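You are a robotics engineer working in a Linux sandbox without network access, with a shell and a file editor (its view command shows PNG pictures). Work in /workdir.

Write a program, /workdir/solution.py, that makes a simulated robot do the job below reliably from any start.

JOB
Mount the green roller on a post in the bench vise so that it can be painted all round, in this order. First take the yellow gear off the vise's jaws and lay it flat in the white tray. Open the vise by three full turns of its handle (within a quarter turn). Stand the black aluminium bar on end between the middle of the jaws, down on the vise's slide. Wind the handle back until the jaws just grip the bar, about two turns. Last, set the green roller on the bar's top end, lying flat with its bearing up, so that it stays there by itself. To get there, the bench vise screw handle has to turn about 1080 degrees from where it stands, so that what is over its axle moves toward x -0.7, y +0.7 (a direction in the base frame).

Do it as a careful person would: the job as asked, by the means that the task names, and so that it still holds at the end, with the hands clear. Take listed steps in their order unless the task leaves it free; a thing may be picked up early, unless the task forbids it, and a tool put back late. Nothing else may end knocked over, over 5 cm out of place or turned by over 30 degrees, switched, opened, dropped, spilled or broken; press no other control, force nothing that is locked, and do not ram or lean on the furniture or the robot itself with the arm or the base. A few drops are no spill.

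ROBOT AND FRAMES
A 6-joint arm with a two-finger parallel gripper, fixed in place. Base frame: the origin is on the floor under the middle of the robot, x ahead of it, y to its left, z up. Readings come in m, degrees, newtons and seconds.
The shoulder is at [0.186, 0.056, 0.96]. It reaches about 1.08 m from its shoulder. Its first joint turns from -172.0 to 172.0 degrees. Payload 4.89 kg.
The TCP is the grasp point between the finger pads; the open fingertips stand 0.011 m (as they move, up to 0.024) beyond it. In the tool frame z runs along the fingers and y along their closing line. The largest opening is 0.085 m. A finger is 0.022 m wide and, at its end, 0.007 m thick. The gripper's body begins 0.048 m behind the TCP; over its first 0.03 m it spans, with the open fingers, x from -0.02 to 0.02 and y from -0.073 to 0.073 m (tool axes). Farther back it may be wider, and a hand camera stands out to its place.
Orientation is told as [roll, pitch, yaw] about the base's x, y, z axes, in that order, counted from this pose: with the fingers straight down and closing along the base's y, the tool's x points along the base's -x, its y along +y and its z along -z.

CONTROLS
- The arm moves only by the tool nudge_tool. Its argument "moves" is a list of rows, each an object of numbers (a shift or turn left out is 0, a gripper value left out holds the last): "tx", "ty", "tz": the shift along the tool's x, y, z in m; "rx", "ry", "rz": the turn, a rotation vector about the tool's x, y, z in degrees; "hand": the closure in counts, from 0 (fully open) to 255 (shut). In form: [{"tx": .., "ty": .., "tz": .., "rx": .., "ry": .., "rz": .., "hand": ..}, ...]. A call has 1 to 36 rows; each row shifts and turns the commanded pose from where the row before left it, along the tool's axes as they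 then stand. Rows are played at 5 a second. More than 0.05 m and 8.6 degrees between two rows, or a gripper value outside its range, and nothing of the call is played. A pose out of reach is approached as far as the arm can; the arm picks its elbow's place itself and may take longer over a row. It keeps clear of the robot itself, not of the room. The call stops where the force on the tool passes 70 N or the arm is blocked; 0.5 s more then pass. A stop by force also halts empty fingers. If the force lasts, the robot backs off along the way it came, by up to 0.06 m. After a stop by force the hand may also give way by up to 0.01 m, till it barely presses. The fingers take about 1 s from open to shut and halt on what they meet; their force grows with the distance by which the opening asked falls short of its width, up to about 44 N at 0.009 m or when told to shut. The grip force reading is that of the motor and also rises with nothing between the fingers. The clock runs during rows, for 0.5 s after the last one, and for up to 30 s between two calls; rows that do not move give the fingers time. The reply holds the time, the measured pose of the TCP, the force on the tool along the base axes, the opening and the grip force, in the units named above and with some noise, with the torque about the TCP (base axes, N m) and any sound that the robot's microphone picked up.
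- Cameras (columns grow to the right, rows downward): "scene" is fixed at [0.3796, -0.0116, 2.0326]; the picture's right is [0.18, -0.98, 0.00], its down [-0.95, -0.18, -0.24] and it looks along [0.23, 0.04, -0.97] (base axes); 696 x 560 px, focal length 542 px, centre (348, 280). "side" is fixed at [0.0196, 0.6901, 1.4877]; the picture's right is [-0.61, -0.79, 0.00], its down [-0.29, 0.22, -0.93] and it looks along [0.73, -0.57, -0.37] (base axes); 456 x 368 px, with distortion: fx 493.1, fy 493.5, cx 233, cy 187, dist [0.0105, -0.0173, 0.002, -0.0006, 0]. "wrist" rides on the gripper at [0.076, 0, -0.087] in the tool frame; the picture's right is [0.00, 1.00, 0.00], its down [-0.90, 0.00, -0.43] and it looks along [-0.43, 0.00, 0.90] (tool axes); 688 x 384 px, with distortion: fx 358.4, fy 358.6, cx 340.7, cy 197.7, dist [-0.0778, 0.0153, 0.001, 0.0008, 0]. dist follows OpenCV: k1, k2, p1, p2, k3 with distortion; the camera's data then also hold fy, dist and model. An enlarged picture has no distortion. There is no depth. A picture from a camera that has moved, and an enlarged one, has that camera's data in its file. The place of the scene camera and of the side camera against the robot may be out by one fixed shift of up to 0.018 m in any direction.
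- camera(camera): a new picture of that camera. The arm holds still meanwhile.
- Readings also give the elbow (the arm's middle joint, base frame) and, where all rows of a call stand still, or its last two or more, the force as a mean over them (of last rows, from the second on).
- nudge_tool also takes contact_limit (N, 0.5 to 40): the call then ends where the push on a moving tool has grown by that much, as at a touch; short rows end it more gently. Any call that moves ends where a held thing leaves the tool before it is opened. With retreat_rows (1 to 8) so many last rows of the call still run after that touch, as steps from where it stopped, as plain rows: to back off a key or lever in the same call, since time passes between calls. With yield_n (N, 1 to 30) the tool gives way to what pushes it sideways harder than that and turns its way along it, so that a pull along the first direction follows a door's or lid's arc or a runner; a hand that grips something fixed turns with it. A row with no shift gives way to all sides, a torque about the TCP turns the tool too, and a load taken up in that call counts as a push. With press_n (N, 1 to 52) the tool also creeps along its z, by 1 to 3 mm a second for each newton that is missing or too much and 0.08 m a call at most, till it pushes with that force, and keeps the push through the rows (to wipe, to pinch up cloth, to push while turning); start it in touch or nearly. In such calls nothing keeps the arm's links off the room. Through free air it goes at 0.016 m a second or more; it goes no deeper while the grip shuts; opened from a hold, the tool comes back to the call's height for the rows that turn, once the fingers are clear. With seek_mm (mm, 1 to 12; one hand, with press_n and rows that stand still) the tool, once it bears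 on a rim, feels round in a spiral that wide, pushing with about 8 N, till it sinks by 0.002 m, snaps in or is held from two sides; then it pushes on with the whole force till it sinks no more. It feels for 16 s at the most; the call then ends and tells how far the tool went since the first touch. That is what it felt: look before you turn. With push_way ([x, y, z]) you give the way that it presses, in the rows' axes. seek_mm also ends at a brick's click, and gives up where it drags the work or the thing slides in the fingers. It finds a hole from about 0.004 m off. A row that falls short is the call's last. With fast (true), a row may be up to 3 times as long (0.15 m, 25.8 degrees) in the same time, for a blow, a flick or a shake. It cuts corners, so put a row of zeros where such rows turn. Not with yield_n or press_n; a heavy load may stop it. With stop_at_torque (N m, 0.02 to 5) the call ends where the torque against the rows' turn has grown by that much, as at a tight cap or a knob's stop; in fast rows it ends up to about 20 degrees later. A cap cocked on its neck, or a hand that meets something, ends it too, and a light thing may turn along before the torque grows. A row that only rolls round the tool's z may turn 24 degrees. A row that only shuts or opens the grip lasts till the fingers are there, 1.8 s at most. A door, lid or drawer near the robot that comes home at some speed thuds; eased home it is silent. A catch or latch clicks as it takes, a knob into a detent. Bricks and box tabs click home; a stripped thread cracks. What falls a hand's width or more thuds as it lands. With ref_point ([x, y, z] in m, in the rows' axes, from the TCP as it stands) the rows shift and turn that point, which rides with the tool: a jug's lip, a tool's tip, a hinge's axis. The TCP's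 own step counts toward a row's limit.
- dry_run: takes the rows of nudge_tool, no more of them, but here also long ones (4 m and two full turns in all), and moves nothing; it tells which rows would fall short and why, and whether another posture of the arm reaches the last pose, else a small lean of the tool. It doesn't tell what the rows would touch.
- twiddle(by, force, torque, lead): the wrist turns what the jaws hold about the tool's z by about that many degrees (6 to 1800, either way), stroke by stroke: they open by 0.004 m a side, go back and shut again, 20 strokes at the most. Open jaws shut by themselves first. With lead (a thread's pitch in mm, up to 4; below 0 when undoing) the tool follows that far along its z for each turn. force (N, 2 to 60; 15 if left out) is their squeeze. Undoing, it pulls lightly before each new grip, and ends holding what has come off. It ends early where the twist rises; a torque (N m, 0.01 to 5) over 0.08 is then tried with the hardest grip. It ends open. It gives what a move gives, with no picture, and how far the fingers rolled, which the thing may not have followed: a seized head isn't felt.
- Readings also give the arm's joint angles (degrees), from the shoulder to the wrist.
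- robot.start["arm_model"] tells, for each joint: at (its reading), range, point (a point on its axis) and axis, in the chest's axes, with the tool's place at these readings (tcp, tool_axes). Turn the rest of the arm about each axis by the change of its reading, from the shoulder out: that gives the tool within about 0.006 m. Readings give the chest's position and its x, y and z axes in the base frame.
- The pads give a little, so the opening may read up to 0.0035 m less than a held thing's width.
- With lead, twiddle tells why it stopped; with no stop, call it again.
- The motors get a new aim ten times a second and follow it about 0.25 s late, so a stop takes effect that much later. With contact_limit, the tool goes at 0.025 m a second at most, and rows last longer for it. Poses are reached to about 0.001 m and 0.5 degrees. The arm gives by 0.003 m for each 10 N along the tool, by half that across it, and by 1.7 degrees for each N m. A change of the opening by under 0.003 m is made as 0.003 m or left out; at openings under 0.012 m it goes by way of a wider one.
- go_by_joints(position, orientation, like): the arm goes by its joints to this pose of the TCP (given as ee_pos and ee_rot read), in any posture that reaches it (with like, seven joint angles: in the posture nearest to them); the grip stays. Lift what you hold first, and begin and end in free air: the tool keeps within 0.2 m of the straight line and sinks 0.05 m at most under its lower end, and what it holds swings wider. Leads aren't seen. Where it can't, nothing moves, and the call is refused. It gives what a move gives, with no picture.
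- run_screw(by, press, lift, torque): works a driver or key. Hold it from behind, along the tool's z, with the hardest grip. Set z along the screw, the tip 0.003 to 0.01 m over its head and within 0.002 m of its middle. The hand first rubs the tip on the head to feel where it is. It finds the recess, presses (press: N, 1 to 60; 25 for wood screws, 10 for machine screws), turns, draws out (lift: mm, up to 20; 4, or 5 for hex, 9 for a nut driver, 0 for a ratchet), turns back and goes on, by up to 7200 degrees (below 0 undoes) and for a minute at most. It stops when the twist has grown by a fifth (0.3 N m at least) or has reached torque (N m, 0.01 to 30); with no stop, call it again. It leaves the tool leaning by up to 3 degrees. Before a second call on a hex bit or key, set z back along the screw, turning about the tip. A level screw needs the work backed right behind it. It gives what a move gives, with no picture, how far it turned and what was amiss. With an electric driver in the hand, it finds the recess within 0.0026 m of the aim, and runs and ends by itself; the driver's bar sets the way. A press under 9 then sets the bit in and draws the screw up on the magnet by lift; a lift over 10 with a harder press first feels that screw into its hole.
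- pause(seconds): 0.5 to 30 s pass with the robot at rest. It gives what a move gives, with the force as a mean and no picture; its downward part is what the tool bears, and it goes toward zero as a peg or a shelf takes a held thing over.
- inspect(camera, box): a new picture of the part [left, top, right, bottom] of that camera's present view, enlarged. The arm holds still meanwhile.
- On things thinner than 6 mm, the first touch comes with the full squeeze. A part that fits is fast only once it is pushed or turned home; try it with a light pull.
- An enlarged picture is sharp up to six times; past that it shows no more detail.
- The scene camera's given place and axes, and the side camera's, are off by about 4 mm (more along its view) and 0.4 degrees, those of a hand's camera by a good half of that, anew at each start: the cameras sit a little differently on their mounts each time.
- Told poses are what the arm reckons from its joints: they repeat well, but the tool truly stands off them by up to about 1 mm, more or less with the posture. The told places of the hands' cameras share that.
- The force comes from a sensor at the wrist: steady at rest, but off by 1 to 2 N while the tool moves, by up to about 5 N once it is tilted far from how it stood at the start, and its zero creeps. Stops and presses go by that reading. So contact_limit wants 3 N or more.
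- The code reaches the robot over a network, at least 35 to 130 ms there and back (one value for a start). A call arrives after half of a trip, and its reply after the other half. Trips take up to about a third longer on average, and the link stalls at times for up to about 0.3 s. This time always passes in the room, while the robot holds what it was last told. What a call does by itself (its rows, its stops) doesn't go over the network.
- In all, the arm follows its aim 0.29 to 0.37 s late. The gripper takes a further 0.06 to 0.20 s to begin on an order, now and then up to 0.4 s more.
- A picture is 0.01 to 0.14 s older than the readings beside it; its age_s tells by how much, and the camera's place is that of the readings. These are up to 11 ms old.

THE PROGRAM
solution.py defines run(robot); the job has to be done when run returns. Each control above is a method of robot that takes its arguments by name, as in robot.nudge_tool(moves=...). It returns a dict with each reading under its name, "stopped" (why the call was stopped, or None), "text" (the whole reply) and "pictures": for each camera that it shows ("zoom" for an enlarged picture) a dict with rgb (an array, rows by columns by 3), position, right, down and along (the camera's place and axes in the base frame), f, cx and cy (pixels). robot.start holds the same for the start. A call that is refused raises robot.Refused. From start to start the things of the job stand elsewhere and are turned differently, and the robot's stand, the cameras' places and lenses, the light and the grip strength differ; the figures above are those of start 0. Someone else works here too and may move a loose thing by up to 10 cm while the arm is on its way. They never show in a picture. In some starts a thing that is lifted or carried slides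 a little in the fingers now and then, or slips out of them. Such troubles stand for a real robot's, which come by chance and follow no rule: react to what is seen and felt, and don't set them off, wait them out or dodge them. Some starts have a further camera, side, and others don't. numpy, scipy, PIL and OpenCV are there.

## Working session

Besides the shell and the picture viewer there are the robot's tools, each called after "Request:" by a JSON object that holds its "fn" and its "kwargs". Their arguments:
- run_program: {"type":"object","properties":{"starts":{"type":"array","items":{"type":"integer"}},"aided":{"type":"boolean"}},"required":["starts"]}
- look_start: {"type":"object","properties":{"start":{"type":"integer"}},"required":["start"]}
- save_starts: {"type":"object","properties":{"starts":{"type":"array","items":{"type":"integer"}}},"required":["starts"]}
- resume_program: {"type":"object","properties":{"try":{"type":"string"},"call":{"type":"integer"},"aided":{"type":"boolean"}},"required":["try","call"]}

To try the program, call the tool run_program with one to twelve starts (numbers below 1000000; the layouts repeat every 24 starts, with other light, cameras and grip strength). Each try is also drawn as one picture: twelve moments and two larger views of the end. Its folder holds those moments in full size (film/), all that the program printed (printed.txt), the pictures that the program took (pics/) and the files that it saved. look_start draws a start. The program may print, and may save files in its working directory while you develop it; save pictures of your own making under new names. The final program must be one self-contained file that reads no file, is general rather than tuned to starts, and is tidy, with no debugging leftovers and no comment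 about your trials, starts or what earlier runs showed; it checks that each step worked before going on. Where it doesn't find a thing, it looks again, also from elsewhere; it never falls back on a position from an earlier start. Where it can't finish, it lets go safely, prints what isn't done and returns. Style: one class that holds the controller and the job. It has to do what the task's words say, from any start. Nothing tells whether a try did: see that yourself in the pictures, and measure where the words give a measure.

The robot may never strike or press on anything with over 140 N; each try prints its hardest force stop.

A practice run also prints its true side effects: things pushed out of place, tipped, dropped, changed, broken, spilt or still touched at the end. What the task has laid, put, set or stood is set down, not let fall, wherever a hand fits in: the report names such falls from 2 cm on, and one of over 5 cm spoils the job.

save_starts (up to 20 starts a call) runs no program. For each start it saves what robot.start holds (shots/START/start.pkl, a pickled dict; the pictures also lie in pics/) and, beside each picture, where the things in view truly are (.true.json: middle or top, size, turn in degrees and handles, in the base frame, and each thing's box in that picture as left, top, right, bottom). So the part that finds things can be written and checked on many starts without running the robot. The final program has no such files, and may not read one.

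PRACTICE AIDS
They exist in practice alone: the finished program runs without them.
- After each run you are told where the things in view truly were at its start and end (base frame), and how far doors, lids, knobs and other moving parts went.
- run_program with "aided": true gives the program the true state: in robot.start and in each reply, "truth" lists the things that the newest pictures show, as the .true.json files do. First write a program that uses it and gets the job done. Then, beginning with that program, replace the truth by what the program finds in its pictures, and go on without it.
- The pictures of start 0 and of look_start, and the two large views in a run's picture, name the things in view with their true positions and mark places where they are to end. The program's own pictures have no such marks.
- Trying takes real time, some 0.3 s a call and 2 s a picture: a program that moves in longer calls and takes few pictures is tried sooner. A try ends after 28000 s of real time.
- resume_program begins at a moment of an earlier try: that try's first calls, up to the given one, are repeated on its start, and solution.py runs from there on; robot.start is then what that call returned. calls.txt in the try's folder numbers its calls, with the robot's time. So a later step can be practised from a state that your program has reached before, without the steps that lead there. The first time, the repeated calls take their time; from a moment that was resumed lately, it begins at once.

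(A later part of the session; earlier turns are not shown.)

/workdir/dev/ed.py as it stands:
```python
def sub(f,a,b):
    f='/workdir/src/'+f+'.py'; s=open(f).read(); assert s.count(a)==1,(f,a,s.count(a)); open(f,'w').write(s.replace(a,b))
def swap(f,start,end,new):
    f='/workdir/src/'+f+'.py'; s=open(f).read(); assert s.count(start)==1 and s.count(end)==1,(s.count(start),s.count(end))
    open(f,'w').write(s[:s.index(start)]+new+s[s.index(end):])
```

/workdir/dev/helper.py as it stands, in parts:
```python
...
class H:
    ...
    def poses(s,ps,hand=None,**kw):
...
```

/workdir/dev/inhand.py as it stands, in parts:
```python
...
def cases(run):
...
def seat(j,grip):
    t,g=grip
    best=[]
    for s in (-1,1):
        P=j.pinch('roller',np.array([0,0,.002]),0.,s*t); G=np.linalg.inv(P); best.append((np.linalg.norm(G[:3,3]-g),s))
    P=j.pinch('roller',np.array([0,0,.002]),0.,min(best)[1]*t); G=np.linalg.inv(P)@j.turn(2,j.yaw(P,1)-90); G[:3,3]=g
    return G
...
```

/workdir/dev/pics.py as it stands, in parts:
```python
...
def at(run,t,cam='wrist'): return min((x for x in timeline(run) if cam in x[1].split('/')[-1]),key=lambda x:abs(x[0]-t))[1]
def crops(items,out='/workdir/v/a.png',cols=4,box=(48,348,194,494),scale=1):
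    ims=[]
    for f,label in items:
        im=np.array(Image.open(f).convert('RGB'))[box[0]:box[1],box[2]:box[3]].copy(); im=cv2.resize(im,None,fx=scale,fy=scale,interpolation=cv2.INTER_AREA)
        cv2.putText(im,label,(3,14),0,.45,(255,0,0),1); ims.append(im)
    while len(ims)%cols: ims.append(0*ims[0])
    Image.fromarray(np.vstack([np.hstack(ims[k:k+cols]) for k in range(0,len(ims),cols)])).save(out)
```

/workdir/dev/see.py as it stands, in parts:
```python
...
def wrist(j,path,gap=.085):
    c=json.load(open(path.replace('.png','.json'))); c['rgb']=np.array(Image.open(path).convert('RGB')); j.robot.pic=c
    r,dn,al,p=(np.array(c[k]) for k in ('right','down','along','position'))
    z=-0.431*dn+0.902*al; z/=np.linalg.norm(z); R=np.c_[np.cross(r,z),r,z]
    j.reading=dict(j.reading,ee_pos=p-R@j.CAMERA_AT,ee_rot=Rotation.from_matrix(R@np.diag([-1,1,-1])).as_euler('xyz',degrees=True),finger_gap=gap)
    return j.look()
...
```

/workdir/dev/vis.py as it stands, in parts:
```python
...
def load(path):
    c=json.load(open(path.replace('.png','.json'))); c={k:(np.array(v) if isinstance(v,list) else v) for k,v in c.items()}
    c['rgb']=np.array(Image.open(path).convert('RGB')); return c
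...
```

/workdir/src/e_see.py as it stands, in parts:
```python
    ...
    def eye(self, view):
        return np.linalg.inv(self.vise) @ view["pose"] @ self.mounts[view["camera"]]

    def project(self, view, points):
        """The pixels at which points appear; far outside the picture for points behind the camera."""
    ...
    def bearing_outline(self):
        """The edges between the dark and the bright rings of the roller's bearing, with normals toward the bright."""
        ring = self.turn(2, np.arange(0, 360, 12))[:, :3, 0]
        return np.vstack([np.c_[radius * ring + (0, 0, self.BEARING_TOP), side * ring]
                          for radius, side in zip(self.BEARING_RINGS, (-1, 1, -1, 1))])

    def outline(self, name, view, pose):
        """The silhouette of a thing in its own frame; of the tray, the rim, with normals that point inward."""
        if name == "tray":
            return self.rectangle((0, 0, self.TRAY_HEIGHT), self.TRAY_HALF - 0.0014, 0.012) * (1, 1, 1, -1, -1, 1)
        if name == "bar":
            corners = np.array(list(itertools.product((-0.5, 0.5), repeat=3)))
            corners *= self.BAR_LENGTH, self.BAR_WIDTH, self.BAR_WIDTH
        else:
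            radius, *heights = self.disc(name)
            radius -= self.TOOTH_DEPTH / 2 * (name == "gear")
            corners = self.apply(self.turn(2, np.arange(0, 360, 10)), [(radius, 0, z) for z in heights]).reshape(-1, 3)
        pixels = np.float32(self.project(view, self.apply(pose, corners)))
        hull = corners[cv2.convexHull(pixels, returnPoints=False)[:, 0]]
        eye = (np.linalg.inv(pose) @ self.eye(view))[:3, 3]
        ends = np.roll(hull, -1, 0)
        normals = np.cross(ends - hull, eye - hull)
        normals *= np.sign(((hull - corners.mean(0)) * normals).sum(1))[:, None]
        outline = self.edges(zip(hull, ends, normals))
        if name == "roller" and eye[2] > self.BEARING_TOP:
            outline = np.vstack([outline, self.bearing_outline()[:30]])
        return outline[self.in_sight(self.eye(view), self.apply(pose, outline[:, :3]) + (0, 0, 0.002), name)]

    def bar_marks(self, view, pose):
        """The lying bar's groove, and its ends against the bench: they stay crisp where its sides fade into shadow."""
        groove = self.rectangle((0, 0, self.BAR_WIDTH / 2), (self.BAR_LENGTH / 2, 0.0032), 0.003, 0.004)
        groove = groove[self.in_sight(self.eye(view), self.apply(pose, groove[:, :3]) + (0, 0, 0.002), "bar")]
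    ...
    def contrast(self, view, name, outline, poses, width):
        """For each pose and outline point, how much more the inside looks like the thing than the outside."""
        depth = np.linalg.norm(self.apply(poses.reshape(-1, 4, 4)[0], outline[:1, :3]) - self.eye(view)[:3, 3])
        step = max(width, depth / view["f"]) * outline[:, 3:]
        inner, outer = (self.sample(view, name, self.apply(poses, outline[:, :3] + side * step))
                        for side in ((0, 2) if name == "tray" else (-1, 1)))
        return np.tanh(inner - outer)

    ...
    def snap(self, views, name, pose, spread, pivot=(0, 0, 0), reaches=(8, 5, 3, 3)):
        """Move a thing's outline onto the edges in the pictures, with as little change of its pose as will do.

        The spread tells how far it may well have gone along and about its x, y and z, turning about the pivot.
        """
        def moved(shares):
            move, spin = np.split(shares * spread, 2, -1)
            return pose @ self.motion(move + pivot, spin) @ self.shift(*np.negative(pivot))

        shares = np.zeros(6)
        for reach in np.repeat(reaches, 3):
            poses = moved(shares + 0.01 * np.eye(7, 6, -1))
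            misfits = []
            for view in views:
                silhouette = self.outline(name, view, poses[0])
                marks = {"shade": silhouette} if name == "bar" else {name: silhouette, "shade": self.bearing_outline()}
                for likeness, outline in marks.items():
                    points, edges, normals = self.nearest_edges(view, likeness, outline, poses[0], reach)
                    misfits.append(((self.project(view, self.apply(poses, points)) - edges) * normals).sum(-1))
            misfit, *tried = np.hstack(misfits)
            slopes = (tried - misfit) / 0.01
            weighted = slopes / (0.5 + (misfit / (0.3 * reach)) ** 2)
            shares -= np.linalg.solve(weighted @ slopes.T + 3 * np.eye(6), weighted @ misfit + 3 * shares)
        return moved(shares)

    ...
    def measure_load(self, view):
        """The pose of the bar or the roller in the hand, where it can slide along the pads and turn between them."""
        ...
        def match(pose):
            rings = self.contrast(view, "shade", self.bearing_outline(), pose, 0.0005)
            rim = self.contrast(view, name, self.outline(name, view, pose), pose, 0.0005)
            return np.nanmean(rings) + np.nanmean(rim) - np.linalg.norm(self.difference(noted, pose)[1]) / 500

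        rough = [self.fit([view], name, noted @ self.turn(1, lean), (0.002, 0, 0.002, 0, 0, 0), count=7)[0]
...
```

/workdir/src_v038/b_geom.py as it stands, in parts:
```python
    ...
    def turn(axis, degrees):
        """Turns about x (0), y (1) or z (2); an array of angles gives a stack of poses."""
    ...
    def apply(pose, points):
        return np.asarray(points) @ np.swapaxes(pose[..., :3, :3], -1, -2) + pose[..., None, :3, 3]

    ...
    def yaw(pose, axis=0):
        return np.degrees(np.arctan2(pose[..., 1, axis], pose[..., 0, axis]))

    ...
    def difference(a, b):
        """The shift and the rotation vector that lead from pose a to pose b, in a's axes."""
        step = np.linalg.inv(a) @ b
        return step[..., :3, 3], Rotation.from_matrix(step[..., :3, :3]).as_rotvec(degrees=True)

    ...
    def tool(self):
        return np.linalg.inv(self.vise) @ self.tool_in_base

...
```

Request:
{"fn": "run_program", "kwargs": {"starts": [19]}}

```text
start 19: the program ran to its end; ended at 397 s after 174 calls; force stops 0; side effects: roller on the floor; picture: runs/044_start19/film.png
truly, at the start (base frame, m): printed gear middle [0.27, -0.8, 1.051], turned -180.0 degrees; flake tray top [0.964, -0.796, 0.889], turned -65.0 degrees; bench vise screw handle middle [0.187, -0.795, 0.927], turned to 360.0 degrees (shut -1080.0, open 5400.0); profile offcut middle [0.635, -0.776, 0.895], turned -139.0 degrees; printed roller middle [0.76, -0.8, 0.893], turned -180.0 degrees
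truly, at the end (base frame, m): printed gear middle [1.002, -0.791, 0.898], turned -106.0 degrees; flake tray top [0.964, -0.797, 0.889], turned -65.0 degrees; bench vise screw handle middle [0.183, -0.77, 0.935], turned to 684.8 degrees (shut -1080.0, open 5400.0); profile offcut middle [0.263, -0.794, 1.025], turned -90.0 degrees; bench vise jaws top [0.267, -0.795, 0.977], turned -180.0 degrees; printed roller middle [0.385, -0.539, 0.008], turned 171.0 degrees; bench vise jaw middle [0.291, -0.795, 0.965], slid to 0.0076 (shut -0.012, open 0.06); test cube middle [0.515, -0.975, 0.973], turned -170.0 degrees; green-trim printer bed middle [0.515, -1.005, 0.954], slid to -0.0 (shut -0.02, open 0.12)
truly, parts that move: bench vise screw handle turns from -1080 (shut) to 5400 (open) degrees: 360 at the start, 360 to 1438.4 on the way, 684.8 at the end; bench vise jaw slides from -12 (shut) to 60 (open) mm: 4 at the start, 4 to 16 on the way, 7.6 at the end; green-trim printer print button slides from 0 (shut) to 3 (open) mm: -0 at the start, -0 to -0 on the way, -0 at the end; green-trim printer home button slides from 0 (shut) to 3 (open) mm: -0 at the start, -0 to -0 on the way, -0 at the end; green-trim printer print head slides from -80 (shut) to 140 (open) mm: 0 at the start, 0 to 0 on the way, 0 at the end; green-trim printer unload button slides from 0 (shut) to 3 (open) mm: -0 at the start, -0 to -0 on the way, -0 at the end; green-trim printer load button slides from 0 (shut) to 3 (open) mm: -0 at the start, -0 to -0 on the way, -0 at the end; green-trim printer heat button slides from 0 (shut) to 3 (open) mm: -0 at the start, -0 to -0 on the way, -0 at the end
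Stopped: the roller is not to be found. Not done: set the roller on the bar.
```

```bash
cd /workdir && grep -v "plan_ferry -> None" runs/044_start19/log.txt | cut -c1-200 | tail -n +24 | grep -v "look_at\|search\|refine\|push_on" | head -70
```

```text
     #15 [35] plan_bar_shift fn -> (P[-394.   -60.7  917.2] y-144 t24.8, arr(13, 4, 4), P[-349.5  -56.7  917.2] y-69 t24.8)  (10.2s)
     #18 [51] has_moved bar -> True  (0.1s)
     #21 [55] find bar -> P[-361.3  -20.2  895. ] y41 t0.0  (0.6s)
       #21 [55] plan_ferry -> (P[-351.   -73.6  902. ] y-64 t80.0, arr(16, 4, 4), arr(58, 4, 4), [-0.4013  0.028   0.905 ])  (0.4s)
     #21 [55] plan_bar_shift fn -> (P[-393.7  -60.5  917.2] y-144 t24.8, arr(13, 4, 4), P[-349.5  -56.7  917.2] y-69 t24.8)  (12.1s)
   #25 [76] take bar fn -> (arr(13, 4, 4), P[-349.5  -56.7  917.2] y-69 t24.8) grip [-43.    0.7  36.3] load P[-361.4  -20.6  896.7] y41 t0.1 gap 0.0213 42.5N (23.7s)
       #28 STOP stopped in row 5: the force on the tool changed by as much as was aske [-0.4 -1.9  1.8] 0.0207
       #29 STOP stopped in row 4: the force on the tool changed by as much as was aske [ 0.  -1.9  1.5] 0.0207
     #29 [83] lower P[-349.5  -56.7  917.2] y-69 t24.8 0.018 -> True dz 3.3 (0.0s)
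   #31 [86] deliver -> False  (0.0s)
   #34 [92] find bar -> P[-379.5  -15.6  895. ] y117 t0.0  (0.6s)
   #34 [92] plan_ferry -> (P[-349.4  -73.6  902. ] y-63 t80.0, arr(16, 4, 4), arr(59, 4, 4), [-0.4016  0.0271  0.905 ])  (0.5s)
     #36 [97] find gear -> P[   2.7    4.7 1042. ] y0 t0.0  (0.1s)
     #39 [100] has_moved gear -> False  (0.0s)
   #41 [104] take gear fn -> (arr(24, 4, 4), P[-396.1   22.8  939.8] y142 t35.0) grip [-14.3  -0.   32.5] load P[   3.     4.6 1042.3] y-60 t0.5 gap 0.0171 42.9N (0.5s)
       #45 STOP stopped in row 12: the force on the tool changed by as much as was ask [-1.3 -2.2  1.7] 0.0171
     #45 [115] lower P[-396.1   22.8  939.8] y142 t35.0 0.018 -> True dz 0.3 (0.0s)
   #47 [118] deliver -> False  (0.0s)
   #50 [121] find gear -> P[-400.8   27.1  905. ] y0 t0.0  (0.1s)
   #60 [163] plan_release -> (arr(19, 4, 4), P[-323.8  -56.2  902. ] y-45 t80.0)  (0.0s)
       #64 STOP stopped in row 13: the force on the tool changed by as much as was ask [-2.4 -1.5  2.3] 0.0201
     #64 [173] lower P[-323.8  -56.2  902. ] y-45 t80.0 0.018 -> True dz 0.4 (0.0s)
   #66 [176] deliver -> False  (0.0s)
 #66 [176] ferry_gear -> None  (26.5s)
 #69 [183] find gear -> P[-734.7    1.7  889. ] y0 t0.0  (0.1s)
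 #70 [183] has_moved tray -> False  (0.0s)
 #70 [183] plan_crank -> [ 0 10 68  0]  (0.1s)
 #79 [222] wind -> None  (0.3s)
   #85 [235] find bar -> P[-370.3   -8.8  895. ] y135 t0.0  (0.6s)
   #85 [235] plan_transfer bar -> (P[-335.2  -44.3  912.2] y135 t40.0, arr(27, 4, 4), P[  14.   -17.2 1075. ] y-90 t50.0, True)  (0.1s)
   #88 [240] has_moved bar -> False  (0.2s)
 #90 [244] take bar fn -> (arr(27, 4, 4), P[  14.   -17.2 1075. ] y-90 t50.0, True) grip [27.2 -0.  45.3] load P[-370.1   -8.7  894.8] y135 t0.1 gap 0.0201 43.3N (0.8s)
   #93 [251] has_slid -> False grip [27.2 -0.  45.3] load P[  12.8   -1.  1121.4] y57 t89.7 gap 0.0201 42.4N (0.1s)
     #95 STOP stopped in row 10: the force on the tool changed by as much as was ask [-1.9  0.3 -1.9] 0.0201
     #96 STOP stopped in row 4: the force on the tool changed by as much as was aske [-1.8  0.6 -2.3] 0.0201
   #96 [260] lower P[  14.   -17.2 1075. ] y-90 t50.0 0.018 -> True dz 1.1 (0.0s)
 #98 [262] deliver -> True  (0.1s)
   #101 [266] measure_post -> (P[  15.6   -0.9 1025. ] y90 t90.0, 0.5356)  (0.0s)
 #101 [266] bar_stands -> True post [ 0.0156 -0.0009  1.085 ] (0.1s)
 #106 [291] wind -> None  (0.1s)
   #125 [324] measure_post -> (P[  10.4   -0.5 1025. ] y90 t90.0, 0.5917)  (0.0s)
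 #125 [324] bar_stands -> True post [ 0.0104 -0.0005  1.085 ] (0.2s)
   #127 [328] find roller -> P[-486.6    3.3  885. ] y0 t0.0  (0.1s)
   #127 [328] plan_transfer roller -> (P[-481.8   -1.5  909. ] y-45 t46.0, arr(29, 4, 4), P[  10.4   -7.3 1109. ] y-90 t46.0, True)  (0.2s)
   #130 [336] has_moved roller -> False  (0.0s)
 #132 [340] take roller fn -> (arr(29, 4, 4), P[  10.4   -7.3 1109. ] y-90 t46.0, True) grip [12.5  0.  21.5] load P[-486.7    3.2  885.1] y135 t0.3 gap 0.0483 40.8N (0.4s)
   #135 [347] has_slid -> True grip [14.2  0.  23.3] load P[  11.4   -0.9 1098.8] y90 t31.5 gap 0.0483 41.9N (0.7s)
   #135 [347] plan_release -> (arr(8, 4, 4), P[  10.4  -20.2 1103.9] y-90 t77.5)  (0.0s)
   #138 [351] has_slid -> True grip [ 3.4  0.  44.7] load P[  10.2   22.4 1110.2] y90 t24.5 gap 0.0483 41.4N (0.6s)
   #138 [351] plan_release -> (arr(7, 4, 4), P[  10.4  -34.3 1114.4] y-90 t53.3)  (0.0s)
   #141 [354] has_slid -> True grip [-0.2  0.  58.9] load P[  11.    12.8 1095.6] y90 t16.3 gap 0.0483 41.7N (0.6s)
   #141 [354] plan_release -> (arr(5, 4, 4), P[  10.4  -55.7 1105.6] y-90 t69.3)  (0.0s)
   #144 [357] has_slid -> True grip [ 8.9  0.  35.9] load P[   9.9  -25.2 1105.2] y91 t14.5 gap 0.0483 41.6N (0.6s)
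   #144 [357] plan_release -> (arr(5, 4, 4), P[  10.4  -24.6 1113. ] y-90 t54.8)  (0.0s)
   #147 [360] has_slid -> False grip [ 8.9  0.  35.9] load P[  11.3   -0.5 1101.5] y90 t0.2 gap 0.0483 41.2N (0.6s)
     #149 STOP stopped in row 18: the force on the tool changed by as much as was ask [-2.5  0.1 -2. ] 0.0483
   #149 [367] lower P[  10.4  -24.6 1113. ] y-90 t54.8 0.006 -> True dz -5.7 (0.0s)
   #150 [367] has_slid -> False grip [ 8.9  0.  35.9] load P[  11.5   -0.7 1079.4] y90 t0.5 gap 0.0483 41.5N (0.6s)
 #152 [371] deliver -> True  (3.8s)
```

```bash
cd /workdir && cat dev/pics.py; cat dev/inhand.py; sed -n 128,156p runs/044_start19/calls.txt | cut -c1-200; ls runs/044_start19/pics | tail -40
```

```text
import glob,re,sys,numpy as np,cv2
from PIL import Image
def timeline(run):
    ts=[float(l.split()[1]) for l in open(f'/workdir/runs/{run}/calls.txt') if l.split()[-1]=='camera']
    fs=[f for f in sorted(glob.glob(f'/workdir/runs/{run}/pics/*.png'),key=lambda f:int(f.split('/')[-1].split('_')[0])) if '/000_' not in f]
    return list(zip(ts,fs))
def at(run,t,cam='wrist'): return min((x for x in timeline(run) if cam in x[1].split('/')[-1]),key=lambda x:abs(x[0]-t))[1]
def crops(items,out='/workdir/v/a.png',cols=4,box=(48,348,194,494),scale=1):
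    ims=[]
    for f,label in items:
        im=np.array(Image.open(f).convert('RGB'))[box[0]:box[1],box[2]:box[3]].copy(); im=cv2.resize(im,None,fx=scale,fy=scale,interpolation=cv2.INTER_AREA)
        cv2.putText(im,label,(3,14),0,.45,(255,0,0),1); ims.append(im)
    while len(ims)%cols: ims.append(0*ims[0])
    Image.fromarray(np.vstack([np.hstack(ims[k:k+cols]) for k in range(0,len(ims),cols)])).save(out)
import sys,re; sys.path.insert(0,'/workdir/dev')
from replay import *
from pics import at
def cases(run):
    j,L,fs=setup(run); out=[]; grip=None
    for l in L.split('\n'):
        m=re.search(r'\[(\d+)\] take roller .* t(\S+), (True|False)\) grip \[(.*?)\] load',l)
        if m:
            t=float(m[2]); g=np.array([*map(float,m[4].split())])/1000; grip=(t,g)
        elif ' take ' in l: grip=None
        m=re.search(r'\[(\d+)\] has_slid -> (\w+)',l)
        if m and grip: out.append((at(run,float(m[1])),grip,m[2],m[1]))
    return j,out
def seat(j,grip):
    t,g=grip
    best=[]
    for s in (-1,1):
        P=j.pinch('roller',np.array([0,0,.002]),0.,s*t); G=np.linalg.inv(P); best.append((np.linalg.norm(G[:3,3]-g),s))
    P=j.pinch('roller',np.array([0,0,.002]),0.,min(best)[1]*t); G=np.linalg.inv(P)@j.turn(2,j.yaw(P,1)-90); G[:3,3]=g
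    return G
if __name__=='__main__':
  runs=[r.split('/')[1] for n in sys.argv[1:] for r in sorted(glob.glob(f'runs/{n}*'))]
  for run in runs:
    try: j,cs=cases(run)
    except Exception as e: print(run,e); continue
    o=[]
    for f,grip,was,t in cs:
        v=wrist(j,f,.05); G=seat(j,grip); j.held=('roller',G); j.things={}
        seen=j.measure_load(v); mv,sp=j.difference(j.tool@G,seen)
        o.append(f"{was[0]}[{1000*mv[0]:.1f},{1000*mv[2]:.1f},{sp[1]:.1f}]")
    print(run,*o)
128 330.1 s nudge_tool
129 335.6 s nudge_tool
130 335.6 s camera
131 337.7 s nudge_tool
132 339.6 s nudge_tool
133 340.7 s nudge_tool
134 346.9 s nudge_tool
135 347.0 s camera
136 348.8 s nudge_tool
137 350.9 s nudge_tool
138 350.9 s camera
139 352.5 s nudge_tool
140 354.4 s nudge_tool
141 354.4 s camera
142 356.0 s nudge_tool
143 357.4 s nudge_tool
144 357.5 s camera
145 359.0 s nudge_tool
146 360.5 s nudge_tool
147 360.6 s camera
148 362.4 s nudge_tool
149 367.0 s nudge_tool
150 367.1 s camera
151 369.2 s nudge_tool
152 370.8 s nudge_tool
153 372.3 s nudge_tool
154 377.2 s nudge_tool
155 377.3 s camera
156 377.4 s camera
161_wrist.json
161_wrist.png
166_wrist.json
166_wrist.png
169_wrist.json
169_wrist.png
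173_wrist.json
173_wrist.png
176_wrist.json
176_wrist.png
179_wrist.json
179_wrist.png
182_wrist.json
182_wrist.png
188_wrist.json
188_wrist.png
189_scene.json
189_scene.png
191_wrist.json
191_wrist.png
192_scene.json
192_scene.png
194_wrist.json
194_wrist.png
195_scene.json
195_scene.png
197_wrist.json
197_wrist.png
198_scene.json
198_scene.png
200_wrist.json
200_wrist.png
201_scene.json
201_scene.png
203_wrist.json
203_wrist.png
204_scene.json
204_scene.png
206_wrist.json
206_wrist.png
```

```bash
cd /workdir && python3 - <<'E'
import sys; sys.path.insert(0,'dev')
from pics import *
r='044_start19'
crops([(at(r,t),str(t)) for t in (335.6,347,350.9,354.4,357.5,360.6,367.1,377.3)],cols=4,box=(20,384,170,520))
E
```

```text
(no output)
```

View /workdir/v/a.png

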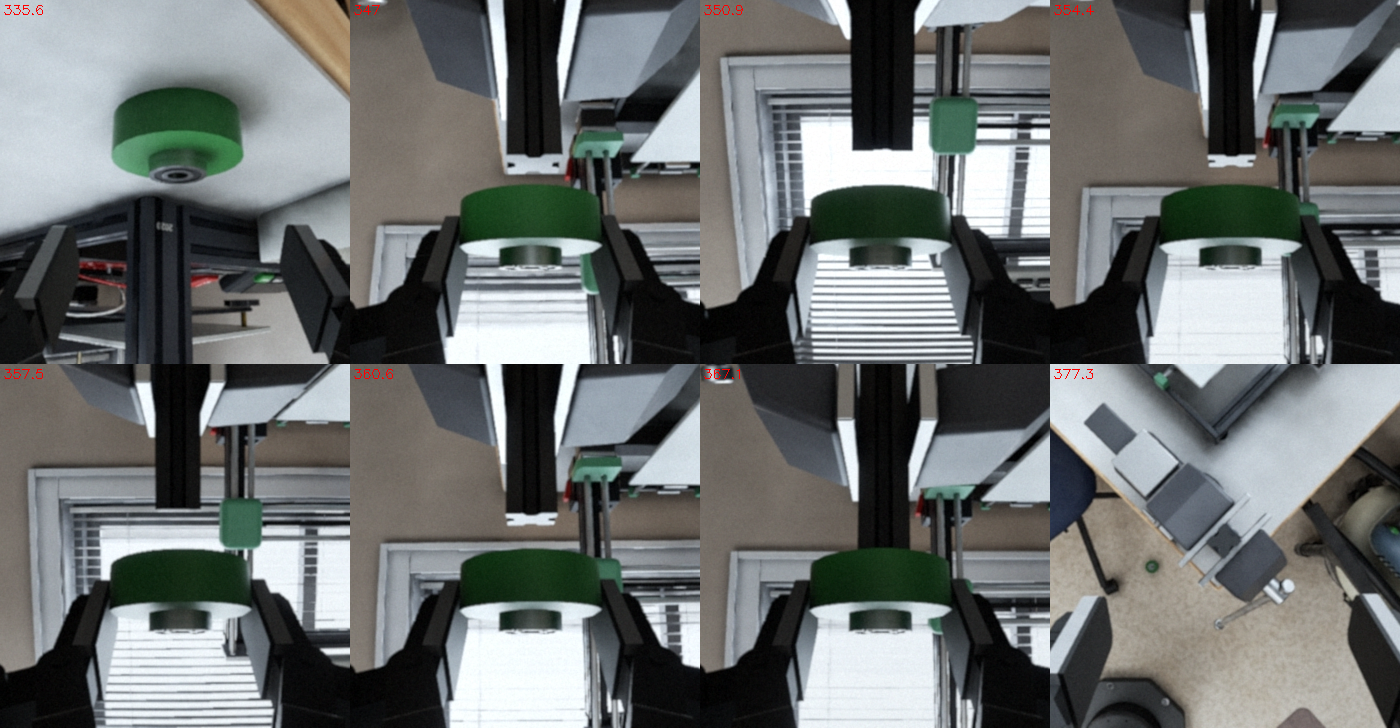

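```bash
cd /workdir && cat dev/replay.py; ls runs | sed 's/_.*//' | uniq -c | tr '\n' ' '; (time python3 dev/inhand.py 044 038 037 036 035 034 033) 2>&1 | tee v/inhand_before.txt
```

```text
import sys,re; sys.path.insert(0,'/workdir/dev')
from see import *
def setup(run):
    i=int(run.split('start')[1]); j=job(i%24); L=open(f'runs/{run}/log.txt').read()
    m=re.search(r'calibrate -> (\S+) vise P\[\s*(\S+)\s+(\S+).*t0.0 (\S+) mount \(array\((.*?)\), array\((.*?)\)\)',L)
    j.vise=j.shift(float(m[2])/1000,float(m[3])/1000)@j.turn(2,float(m[4])); j.mounts['wrist']=j.motion(np.array(eval(m[5])),np.array(eval(m[6])))
    fs=sorted(glob.glob(f'runs/{run}/pics/*_wrist.png'))[1:]
    return j,L,fs
def near(j,fs,p):
    best=[]
    for f in fs:
        c=json.load(open(f.replace('.png','.json')))
        r,dn,al,pp=(np.array(c[k]) for k in ('right','down','along','position'))
        z=-0.431*dn+0.902*al; z/=np.linalg.norm(z); R=np.c_[np.cross(r,z),r,z]
        best.append(np.linalg.norm(j.apply(np.linalg.inv(j.vise),[pp-R@j.CAMERA_AT])[0]-p))
    return fs[int(np.argmin(best))]
if __name__=='__main__':
  ims=[]
  for run in ('016_start3','016_start10','016_start5','016_start1'):
    j,L,fs=setup(run)
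    for m in re.finditer(r'look_at \((\S+), 0, 1.042\) bar .*tool P\[\s*(\S+)\s+(\S+)\s+(\S+?)\s*\].*\n.*post \[\s*(\S+)\s+(\S+)',L):
        f=near(j,fs,np.array([float(m[k]) for k in (2,3,4)])/1000); v=wrist(j,f)
        j.handle_angle=(2*float(m[1])-.016)/.004*360
        pose=j.shift(float(m[5])-j.jaw_gap/2,float(m[6]))@j.standing_bar(90)
        o=j.outline('bar',v,pose); im=draw(j,v,j.apply(pose,o[:,:3]))
        c=j.project(v,pose[None,:3,3]+(0,0,.03))[0].astype(int)
        ims.append(cv2.resize(np.pad(im,((100,100),(0,0),(0,0)))[c[1]+20:c[1]+180,c[0]-75:c[0]+75],None,fx=2,fy=2))
  Image.fromarray(np.vstack([np.hstack(ims[:4]),np.hstack(ims[4:])])).save('v/a.png')
      1 003       1 004       1 006       1 007       6 008       1 009       1 010       6 011       3 012       1 013       1 014       8 015       6 016       6 017       7 018       4 019       4 020       1 021       3 022       3 023       2 024       1 025       4 026       8 027       8 028       8 029      12 030       6 031       6 032       4 033       4 034       1 035      10 036       8 037      12 038       1 039       1 040       1 041       1 042       1 043       1 044 044_start19 T[15.8,-8.6,7.3] T[17.0,-8.1,8.3] T[16.3,-8.7,7.5] T[11.1,-6.9,9.0] F[17.9,-9.0,7.6] F[15.8,-8.5,8.0]
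038_start148 F[-0.4,-1.4,0.4] F[-0.2,-1.6,0.2]
038_start149 F[1.2,0.3,-1.4] F[1.2,0.3,-1.6]
038_start150 F[1.2,0.2,-1.1] F[1.2,0.1,-1.0]
038_start151 F[1.3,0.3,-1.4] F[1.5,0.2,-1.6]
038_start152 F[-0.2,-0.7,-0.5] F[-0.2,-0.9,-0.4]
038_start153 T[0.7,-3.1,0.6] F[0.6,-2.3,-0.4] F[0.8,-3.2,0.4]
038_start154 T[0.9,-3.4,0.4] F[0.9,-3.4,0.3] F[0.9,-3.3,0.2]
038_start155 F[-1.1,-1.5,0.1] F[-1.0,-1.4,-0.1]
038_start156 F[-0.2,-2.4,-1.0] F[-0.1,-2.5,-1.0]
038_start157 F[1.8,-0.5,-0.7] F[2.1,-0.7,-1.0]
038_start158 F[-0.4,0.2,-1.0] F[-0.3,0.1,-1.1]
038_start159 F[0.7,-0.4,-1.2] F[1.0,-0.4,-2.0]
037_start135 F[0.8,0.4,-0.7] F[1.0,0.4,-1.2]
037_start141 F[-0.6,-1.1,0.0] F[-0.4,-1.3,0.0]
037_start142 F[1.8,-1.3,-1.5] T[1.6,-1.1,-1.8] T[1.2,-1.1,-0.9] T[1.7,-1.3,-1.4] F[1.2,-1.1,-1.0] T[1.2,-1.1,-1.1] F[1.7,-1.3,-1.5] T[1.8,-1.3,-1.6] F[0.7,-1.3,0.4] F[1.4,-2.2,-0.0]
037_start143 F[0.8,0.0,-1.1] F[1.0,-0.1,-1.3]
037_start144 F[0.4,-0.1,-0.7] F[0.8,-0.1,-2.0]
037_start145 F[0.8,-1.2,-1.3] F[0.8,-1.3,-1.1]
037_start146 F[0.6,-0.7,0.1] F[0.9,-1.1,-0.1]
037_start147 F[1.5,-2.0,-0.6] F[1.5,-2.0,-0.6]
036_start130 F[1.4,-0.6,0.0] F[1.4,-0.5,0.0]
036_start131 F[-0.2,-1.7,0.0] F[-0.2,-1.6,-0.1]
036_start132 F[1.3,-0.7,-0.9] F[1.2,-0.7,-0.6]
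036_start133 F[0.8,-1.5,-1.0] F[1.0,-1.7,-1.1]
036_start134 F[-0.3,-0.2,-0.9] F[-0.1,-0.6,-0.8]
036_start135
036_start136 F[0.4,0.0,-1.3] F[0.4,0.0,-1.2]
036_start137 F[-1.5,-1.0,0.7] F[-1.5,-0.9,0.6]
036_start138 F[1.2,0.5,-2.2] F[1.3,0.4,-2.1]
036_start140 F[1.5,0.7,-0.8] F[1.6,0.7,-1.1]
035_start19 [Errno 2] No such file or directory: 'runs/035_start19/log.txt'
034_start1 [Errno 2] No such file or directory: 'runs/034_start1/log.txt'
034_start106 [Errno 2] No such file or directory: 'runs/034_start106/log.txt'
034_start113 [Errno 2] No such file or directory: 'runs/034_start113/log.txt'
034_start128 [Errno 2] No such file or directory: 'runs/034_start128/log.txt'
033_start106 [Errno 2] No such file or directory: 'runs/033_start106/log.txt'
033_start113 [Errno 2] No such file or directory: 'runs/033_start113/log.txt'
033_start128 [Errno 2] No such file or directory: 'runs/033_start128/log.txt'
033_start23 [Errno 2] No such file or directory: 'runs/033_start23/log.txt'

real	0m38.931s
user	0m38.895s
sys	0m0.138s
```

```bash
cd /workdir && python3 - <<'E'
import sys; sys.path.insert(0,'dev')
from ed import *
sub('e_see','''            outline = np.vstack([outline, self.bearing_outline()[:30]])
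''','''            outline = np.vstack([outline, self.bearing_outline()[:30]])
        if name == "roller" and self.held:      # seen at a low angle, its top may glare and leave only the rim green
            ring = self.turn(2, np.arange(0, 360, 5))[:, :3, 0]
            near = ring[ring @ eye > radius]
            outline = np.vstack([outline, np.c_[radius * near, 0 * near] + (0, 0, self.ROLLER_HEIGHT, 0, 0, 1)])
''')
E
python3 dev/inhand.py 044 038 037 036 2>&1 | tee v/inhand_after.txt
```

```text
044_start19 T[5.3,-5.9,8.6] T[14.7,-7.4,9.0] T[4.4,-1.4,-1.4] T[11.0,-6.9,9.0] F[10.7,-7.2,9.1] F[9.3,-6.7,8.7]
038_start148 F[-0.4,-1.4,0.4] F[-0.2,-1.6,0.2]
038_start149 F[1.1,0.2,-1.0] F[1.1,0.3,-1.1]
038_start150 F[1.2,0.2,-1.1] F[1.2,0.1,-1.0]
038_start151 F[1.3,0.2,-0.9] F[1.5,0.0,-0.9]
038_start152 F[-0.2,-0.7,-0.5] F[-0.2,-0.9,-0.4]
038_start153 T[0.7,-2.4,-0.6] F[0.6,-2.3,-0.4] F[0.8,-3.2,0.3]
038_start154 T[0.9,-3.4,0.4] F[0.9,-3.4,0.3] F[0.9,-3.3,0.2]
038_start155 F[-1.1,-1.5,0.1] F[-1.0,-1.4,-0.1]
038_start156 F[-0.1,-2.5,-1.0] F[-0.1,-2.5,-1.0]
038_start157 F[1.8,-0.7,-0.1] F[2.1,-0.9,-0.4]
038_start158 F[-0.3,-0.1,-0.1] F[-0.2,-0.2,-0.3]
038_start159 F[0.7,-0.6,-0.7] F[0.9,-0.6,-1.3]
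037_start135 F[0.8,0.2,-0.0] F[1.0,0.2,-0.7]
037_start141 F[-0.6,-1.1,0.0] F[-0.4,-1.4,-0.0]
037_start142 F[1.9,-1.4,-1.3] T[1.8,-1.4,-1.1] T[1.0,-1.1,-0.5] T[1.9,-1.4,-1.2] F[1.0,-1.1,-0.4] T[1.0,-1.1,-0.5] F[1.9,-1.4,-1.3] T[1.6,-1.2,-1.4] F[0.9,-1.6,0.3] F[1.4,-2.2,-0.0]
037_start143 F[0.8,-0.1,-0.6] F[1.0,-0.2,-0.6]
037_start144 F[0.4,-0.3,0.0] F[0.7,-0.4,-0.6]
037_start145 F[0.7,-1.3,-0.7] F[0.7,-1.3,-0.7]
037_start146 F[0.6,-0.7,0.1] F[0.9,-1.1,-0.1]
037_start147 F[1.6,-2.1,-0.8] F[1.6,-2.1,-0.8]
036_start130 F[1.4,-0.6,0.0] F[1.4,-0.5,0.0]
036_start131 F[-0.2,-1.7,0.0] F[-0.2,-1.6,-0.1]
036_start132 F[1.2,-0.6,-1.0] F[1.2,-0.7,-0.6]
036_start133 F[0.8,-1.7,-0.3] F[1.0,-1.9,-0.5]
036_start134 F[-0.1,-0.6,-0.8] F[-0.1,-0.6,-0.8]
036_start135
036_start136 F[0.4,-0.2,-0.3] F[0.4,-0.2,-0.3]
036_start137 F[-1.5,-1.0,0.7] F[-1.5,-0.9,0.6]
036_start138 F[1.2,0.2,-1.0] F[1.3,0.1,-1.1]
036_start140 F[1.5,0.7,-0.5] F[1.4,0.6,-0.3]
```

```bash
cd /workdir && cat > dev/inh2.py <<'E'
import sys; sys.path.insert(0,'/workdir/dev')
from inhand import *
ims=[]
for run,ks in [a.split(':') for a in sys.argv[1:]]:
    j,cs=cases(run)
    for k in map(int,ks.split(',')):
        f,grip,was,t=cs[k]
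        v=wrist(j,f,.0483); G=seat(j,grip); j.held=('roller',G); j.things={}
        noted=j.tool@G; seen=j.measure_load(v)
        mp=np.nan_to_num(v['maps']['roller'],nan=.5); g=np.uint8(np.dstack([mp*120]*3))
        row=[]
        for base,pose in ((np.array(v['rgb']),noted),(g,seen)):
            im=cv2.resize(base,None,fx=3,fy=3,interpolation=cv2.INTER_CUBIC)
            for o,c in ((j.outline('roller',v,pose),(255,0,0)),(j.bearing_outline(),(255,200,0))):
                for p in j.project(v,j.apply(pose,o[:,:3])): cv2.circle(im,(int(p[0]*3+1),int(p[1]*3+1)),1,c,-1)
            row.append(im[150*3:320*3,250*3:440*3])
        for pose in (noted,seen):
            print(run,k,np.nanmean(j.contrast(v,'shade',j.bearing_outline(),pose,.0005)).round(2),np.nanmean(j.contrast(v,'roller',j.outline('roller',v,pose),pose,.0005)).round(2),[x.round(4) for x in j.difference(noted,pose)])
        ims.append(np.hstack(row))
Image.fromarray(np.vstack(ims)).save('v/a.png')
E
python3 dev/inh2.py 044_start19:0,1
```

```text
044_start19 0 0.0 0.27 [array([-0.,  0., -0.]), array([-0., -0.,  0.])]
044_start19 0 -0.04 0.63 [array([ 0.0085,  0.0005, -0.0067]), array([0.0027, 9.0224, 0.0391])]
044_start19 1 0.0 0.15 [array([0., 0., 0.]), array([ 0.,  0., -0.])]
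044_start19 1 -0.01 0.66 [array([ 0.0157, -0.0003, -0.0076]), array([0.0012, 8.9235, 0.0175])]
```

View /workdir/v/a.png

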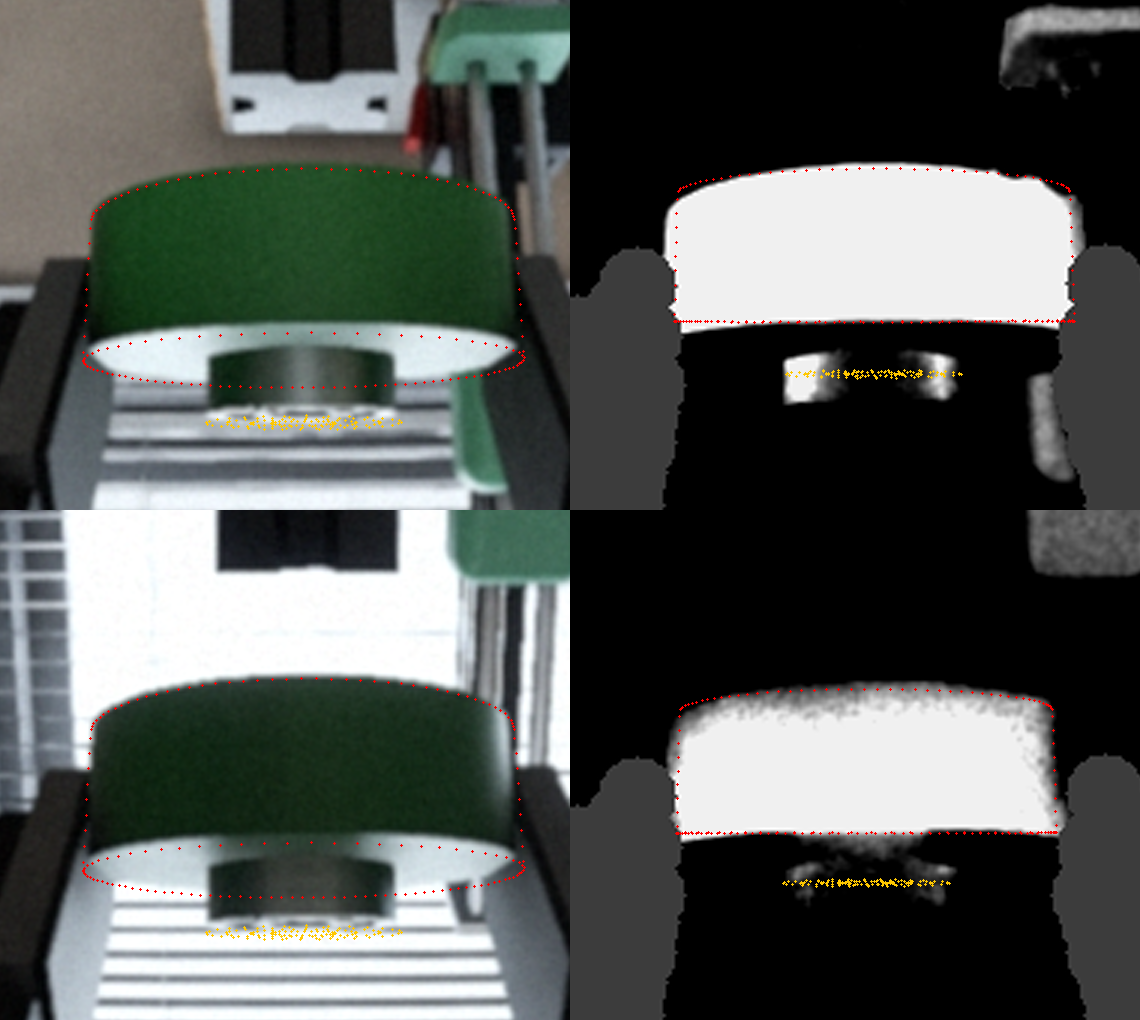

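```bash
cd /workdir && python3 - <<'E'
import sys; sys.path.insert(0,'dev')
from ed import *
sub('e_see','''        if name == "roller" and self.held:      # seen at a low angle, its top may glare and leave only the rim green
            ring = self.turn(2, np.arange(0, 360, 5))[:, :3, 0]
            near = ring[ring @ eye > radius]
            outline = np.vstack([outline, np.c_[radius * near, 0 * near] + (0, 0, self.ROLLER_HEIGHT, 0, 0, 1)])
''','''        if name == "roller" and self.held:
            outline = np.vstack([outline, self.creases(view, pose)[:15]])
''')
sub('e_see','''    def outline(self, name, view, pose):''','''    def creases(self, view, pose):
        """The near edges between the roller's dim sides and its bright tops, which hold when those glare."""
        side = self.yaw((np.linalg.inv(pose) @ self.eye(view)), 3)
        arc, hub = self.turn(2, side + np.linspace(-63, 63, 15))[:, :3, 0], self.BEARING_RINGS[0]
        return np.vstack([np.c_[radius * arc, 0 * arc] + (0, 0, z, 0, 0, up) for radius, z, up in (
            (self.ROLLER_RADIUS, self.ROLLER_HEIGHT, 1), (hub, self.ROLLER_HEIGHT, -1), (hub, self.BEARING_TOP, 1))])

    def outline(self, name, view, pose):''')
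sub('e_see','''                marks = {"shade": silhouette} if name == "bar" else {name: silhouette, "shade": self.bearing_outline()}
''','''                marks = {"shade": silhouette} if name == "bar" else {
                    name: silhouette, "shade": np.vstack([self.bearing_outline(), self.creases(view, poses[0])])}
''')
sub('e_see','''            rings = self.contrast(view, "shade", self.bearing_outline(), pose, 0.0005)
            rim = self.contrast(view, name, self.outline(name, view, pose), pose, 0.0005)
            return np.nanmean(rings) + np.nanmean(rim) - np.linalg.norm(self.difference(noted, pose)[1]) / 500
''','''            marks = (("shade", self.bearing_outline()), ("shade", self.creases(view, pose)),
                     (name, self.outline(name, view, pose)))
            fits = [np.nanmean(self.contrast(view, likeness, outline, pose, 0.0005)) for likeness, outline in marks]
            return sum(fits) - np.linalg.norm(self.difference(noted, pose)[1]) / 500
''')
E
python3 dev/inhand.py 044 038 037 036 2>&1 | tee v/inhand_after.txt; python3 dev/inh2.py 044_start19:0,1
```

```text
044_start19 T[3.7,-1.3,-1.1] T[6.3,-1.5,-0.6] T[4.4,-1.3,-1.2] T[5.9,-1.5,-0.4] F[4.5,-1.2,-1.6] F[4.6,-1.3,-1.7]
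038_start148 F[-0.4,-1.4,0.3] F[-0.2,-1.6,0.2]
038_start149 F[1.2,0.2,-1.0] F[1.2,0.2,-1.1]
038_start150 F[1.1,0.1,-0.9] F[1.2,0.1,-0.8]
038_start151 F[1.3,0.0,-0.7] F[1.5,0.0,-0.9]
038_start152 F[-0.2,-0.7,-0.5] F[-0.2,-0.9,-0.4]
038_start153 T[0.7,-3.1,0.4] F[0.6,-2.3,-0.4] F[0.7,-2.5,-0.5]
038_start154 T[0.9,-3.5,0.3] F[1.0,-3.5,0.2] F[1.0,-3.4,0.2]
038_start155 F[-1.0,-1.6,0.1] F[-1.0,-1.5,-0.1]
038_start156 F[-0.2,-2.4,-1.0] F[-0.1,-2.6,-0.9]
038_start157 F[1.9,-0.9,-0.2] F[2.1,-0.9,-0.4]
038_start158 F[-0.4,0.0,-0.4] F[-0.2,-0.2,-0.5]
038_start159 F[0.8,-0.6,-0.7] F[1.0,-0.7,-0.9]
037_start135 F[0.9,0.2,-0.3] F[1.2,0.0,-0.5]
037_start141 F[-0.6,-1.1,0.0] F[-0.4,-1.3,-0.0]
037_start142 F[1.7,-1.4,-1.1] T[1.9,-1.5,-1.1] T[1.2,-1.2,-0.6] T[1.7,-1.4,-1.0] F[1.1,-1.2,-0.5] T[1.1,-1.2,-0.6] F[1.7,-1.4,-1.1] T[1.6,-1.3,-1.3] F[0.7,-1.3,0.4] F[1.2,-2.0,0.0]
037_start143 F[0.8,-0.1,-0.6] F[1.0,-0.2,-0.7]
037_start144 F[0.6,-0.3,-0.6] F[0.8,-0.4,-0.8]
037_start145 F[0.8,-1.3,-0.7] F[0.7,-1.3,-0.7]
037_start146 F[0.7,-0.8,-0.0] F[0.9,-1.1,-0.2]
037_start147 F[1.5,-2.0,-0.6] F[1.5,-2.0,-0.6]
036_start130 F[1.5,-0.6,-0.0] F[1.5,-0.6,-0.2]
036_start131 F[-0.3,-1.7,0.2] F[-0.2,-1.6,0.1]
036_start132 F[1.3,-0.8,-0.7] F[1.2,-0.8,-0.5]
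036_start133 F[0.8,-1.7,-0.5] F[1.0,-1.9,-0.6]
036_start134 F[-0.1,-0.6,-0.7] F[-0.1,-0.6,-0.7]
036_start135
036_start136 F[0.4,-0.2,-0.6] F[0.4,-0.2,-0.6]
036_start137 F[-1.5,-1.2,0.6] F[-1.4,-1.1,0.5]
036_start138 F[1.2,0.1,-0.7] F[1.3,-0.1,-0.5]
036_start140 F[1.4,0.6,-0.3] F[1.5,0.6,-0.3]
044_start19 0 0.0 0.29 [array([-0.,  0., -0.]), array([-0., -0.,  0.])]
044_start19 0 0.14 0.42 [array([ 0.0038, -0.0002, -0.0013]), array([-0.    , -1.1199,  0.0569])]
044_start19 1 0.0 0.15 [array([0., 0., 0.]), array([ 0.,  0., -0.])]
044_start19 1 0.08 0.23 [array([ 0.0062,  0.0001, -0.0015]), array([ 0.    , -0.484 , -0.0045])]
```

View /workdir/v/a.png

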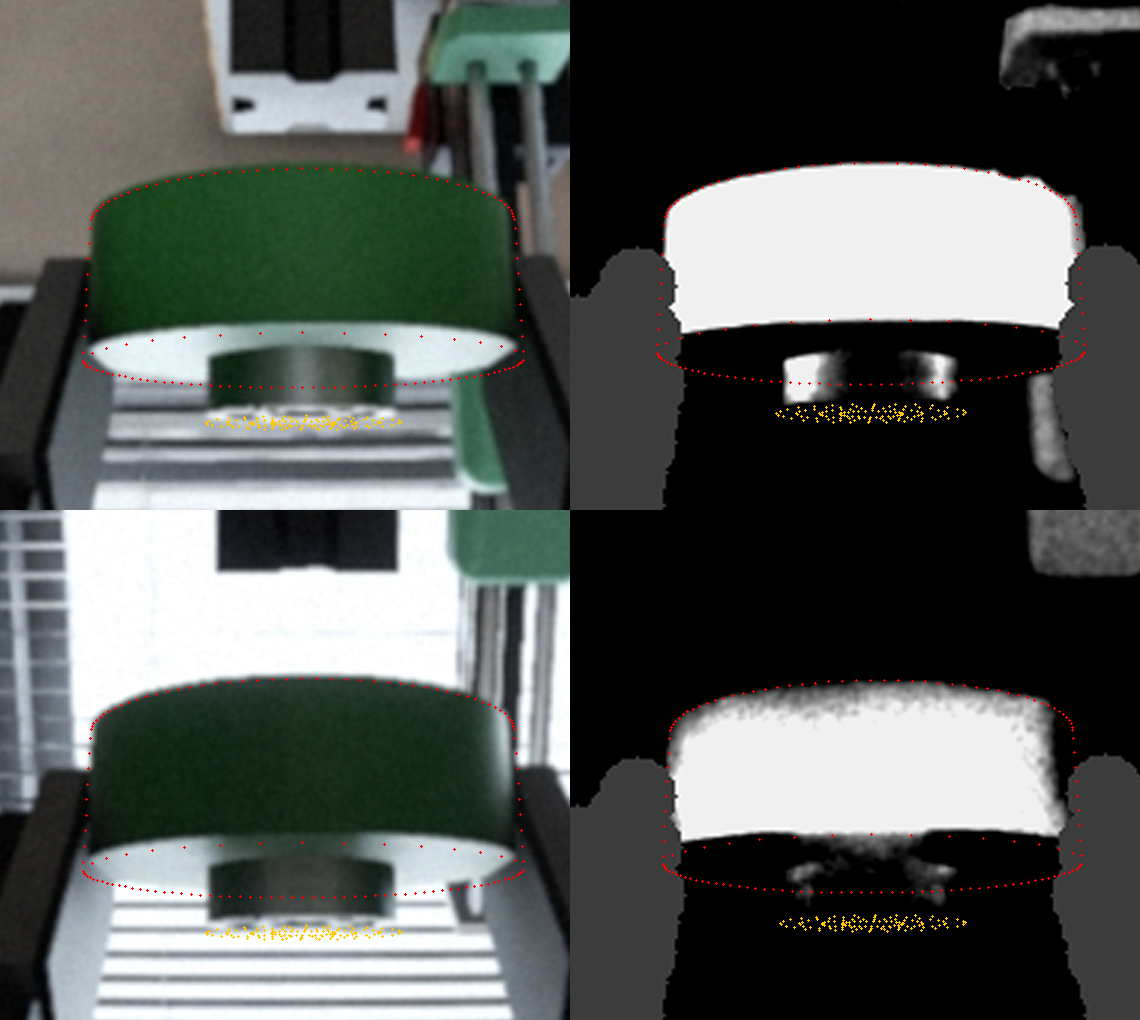

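```bash
cd /workdir && cat > dev/inh3.py <<'E'
import sys; sys.path.insert(0,'/workdir/dev')
from inhand import *
ims=[]
for run in sys.argv[1:]:
    j,cs=cases(run); f,grip,was,t=cs[0]
    v=wrist(j,f,.0483); G=seat(j,grip); j.held=('roller',G); j.things={}
    seen=j.measure_load(v); c=j.project(v,j.apply(seen,[(0,0,.01)]))[0].astype(int)
    im=cv2.resize(np.pad(np.array(v['rgb']),((50,50),(0,0),(0,0)))[c[1]-30:c[1]+130,c[0]-80:c[0]+80],None,fx=2.5,fy=2.5,interpolation=cv2.INTER_CUBIC)
    eye=(np.linalg.inv(seen)@j.eye(v))[:3,3]
    cv2.putText(im,f"{run} el{np.degrees(np.arctan2(eye[2],np.hypot(*eye[:2]))):.0f}",(3,14),0,.5,(255,0,0),1); ims.append(im)
while len(ims)%4: ims.append(0*ims[0])
Image.fromarray(np.vstack([np.hstack(ims[k:k+4]) for k in range(0,len(ims),4)])).save('v/a.png')
E
python3 dev/inh3.py 044_start19 037_start142 038_start153 038_start154 038_start156 038_start157 038_start148 037_start147; grep -h "has_slid -> True" runs/0[23]*/log.txt | wc -l; python3 -c "
import json;print([x for x in json.load(open('/workdir/shots/19/pics/000_scene.true.json'))['things'] if 'roller' in x['name']])"
```

```text
32
[{'name': 'printed roller', 'centre': [0.76, -0.8, 0.893], 'size': [0.05, 0.05, 0.016], 'yaw': -180.0, 'tilt': 0, 'foot_top_z': [0.885, 0.901], 'box': [310, 179, 330, 200]}]
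```

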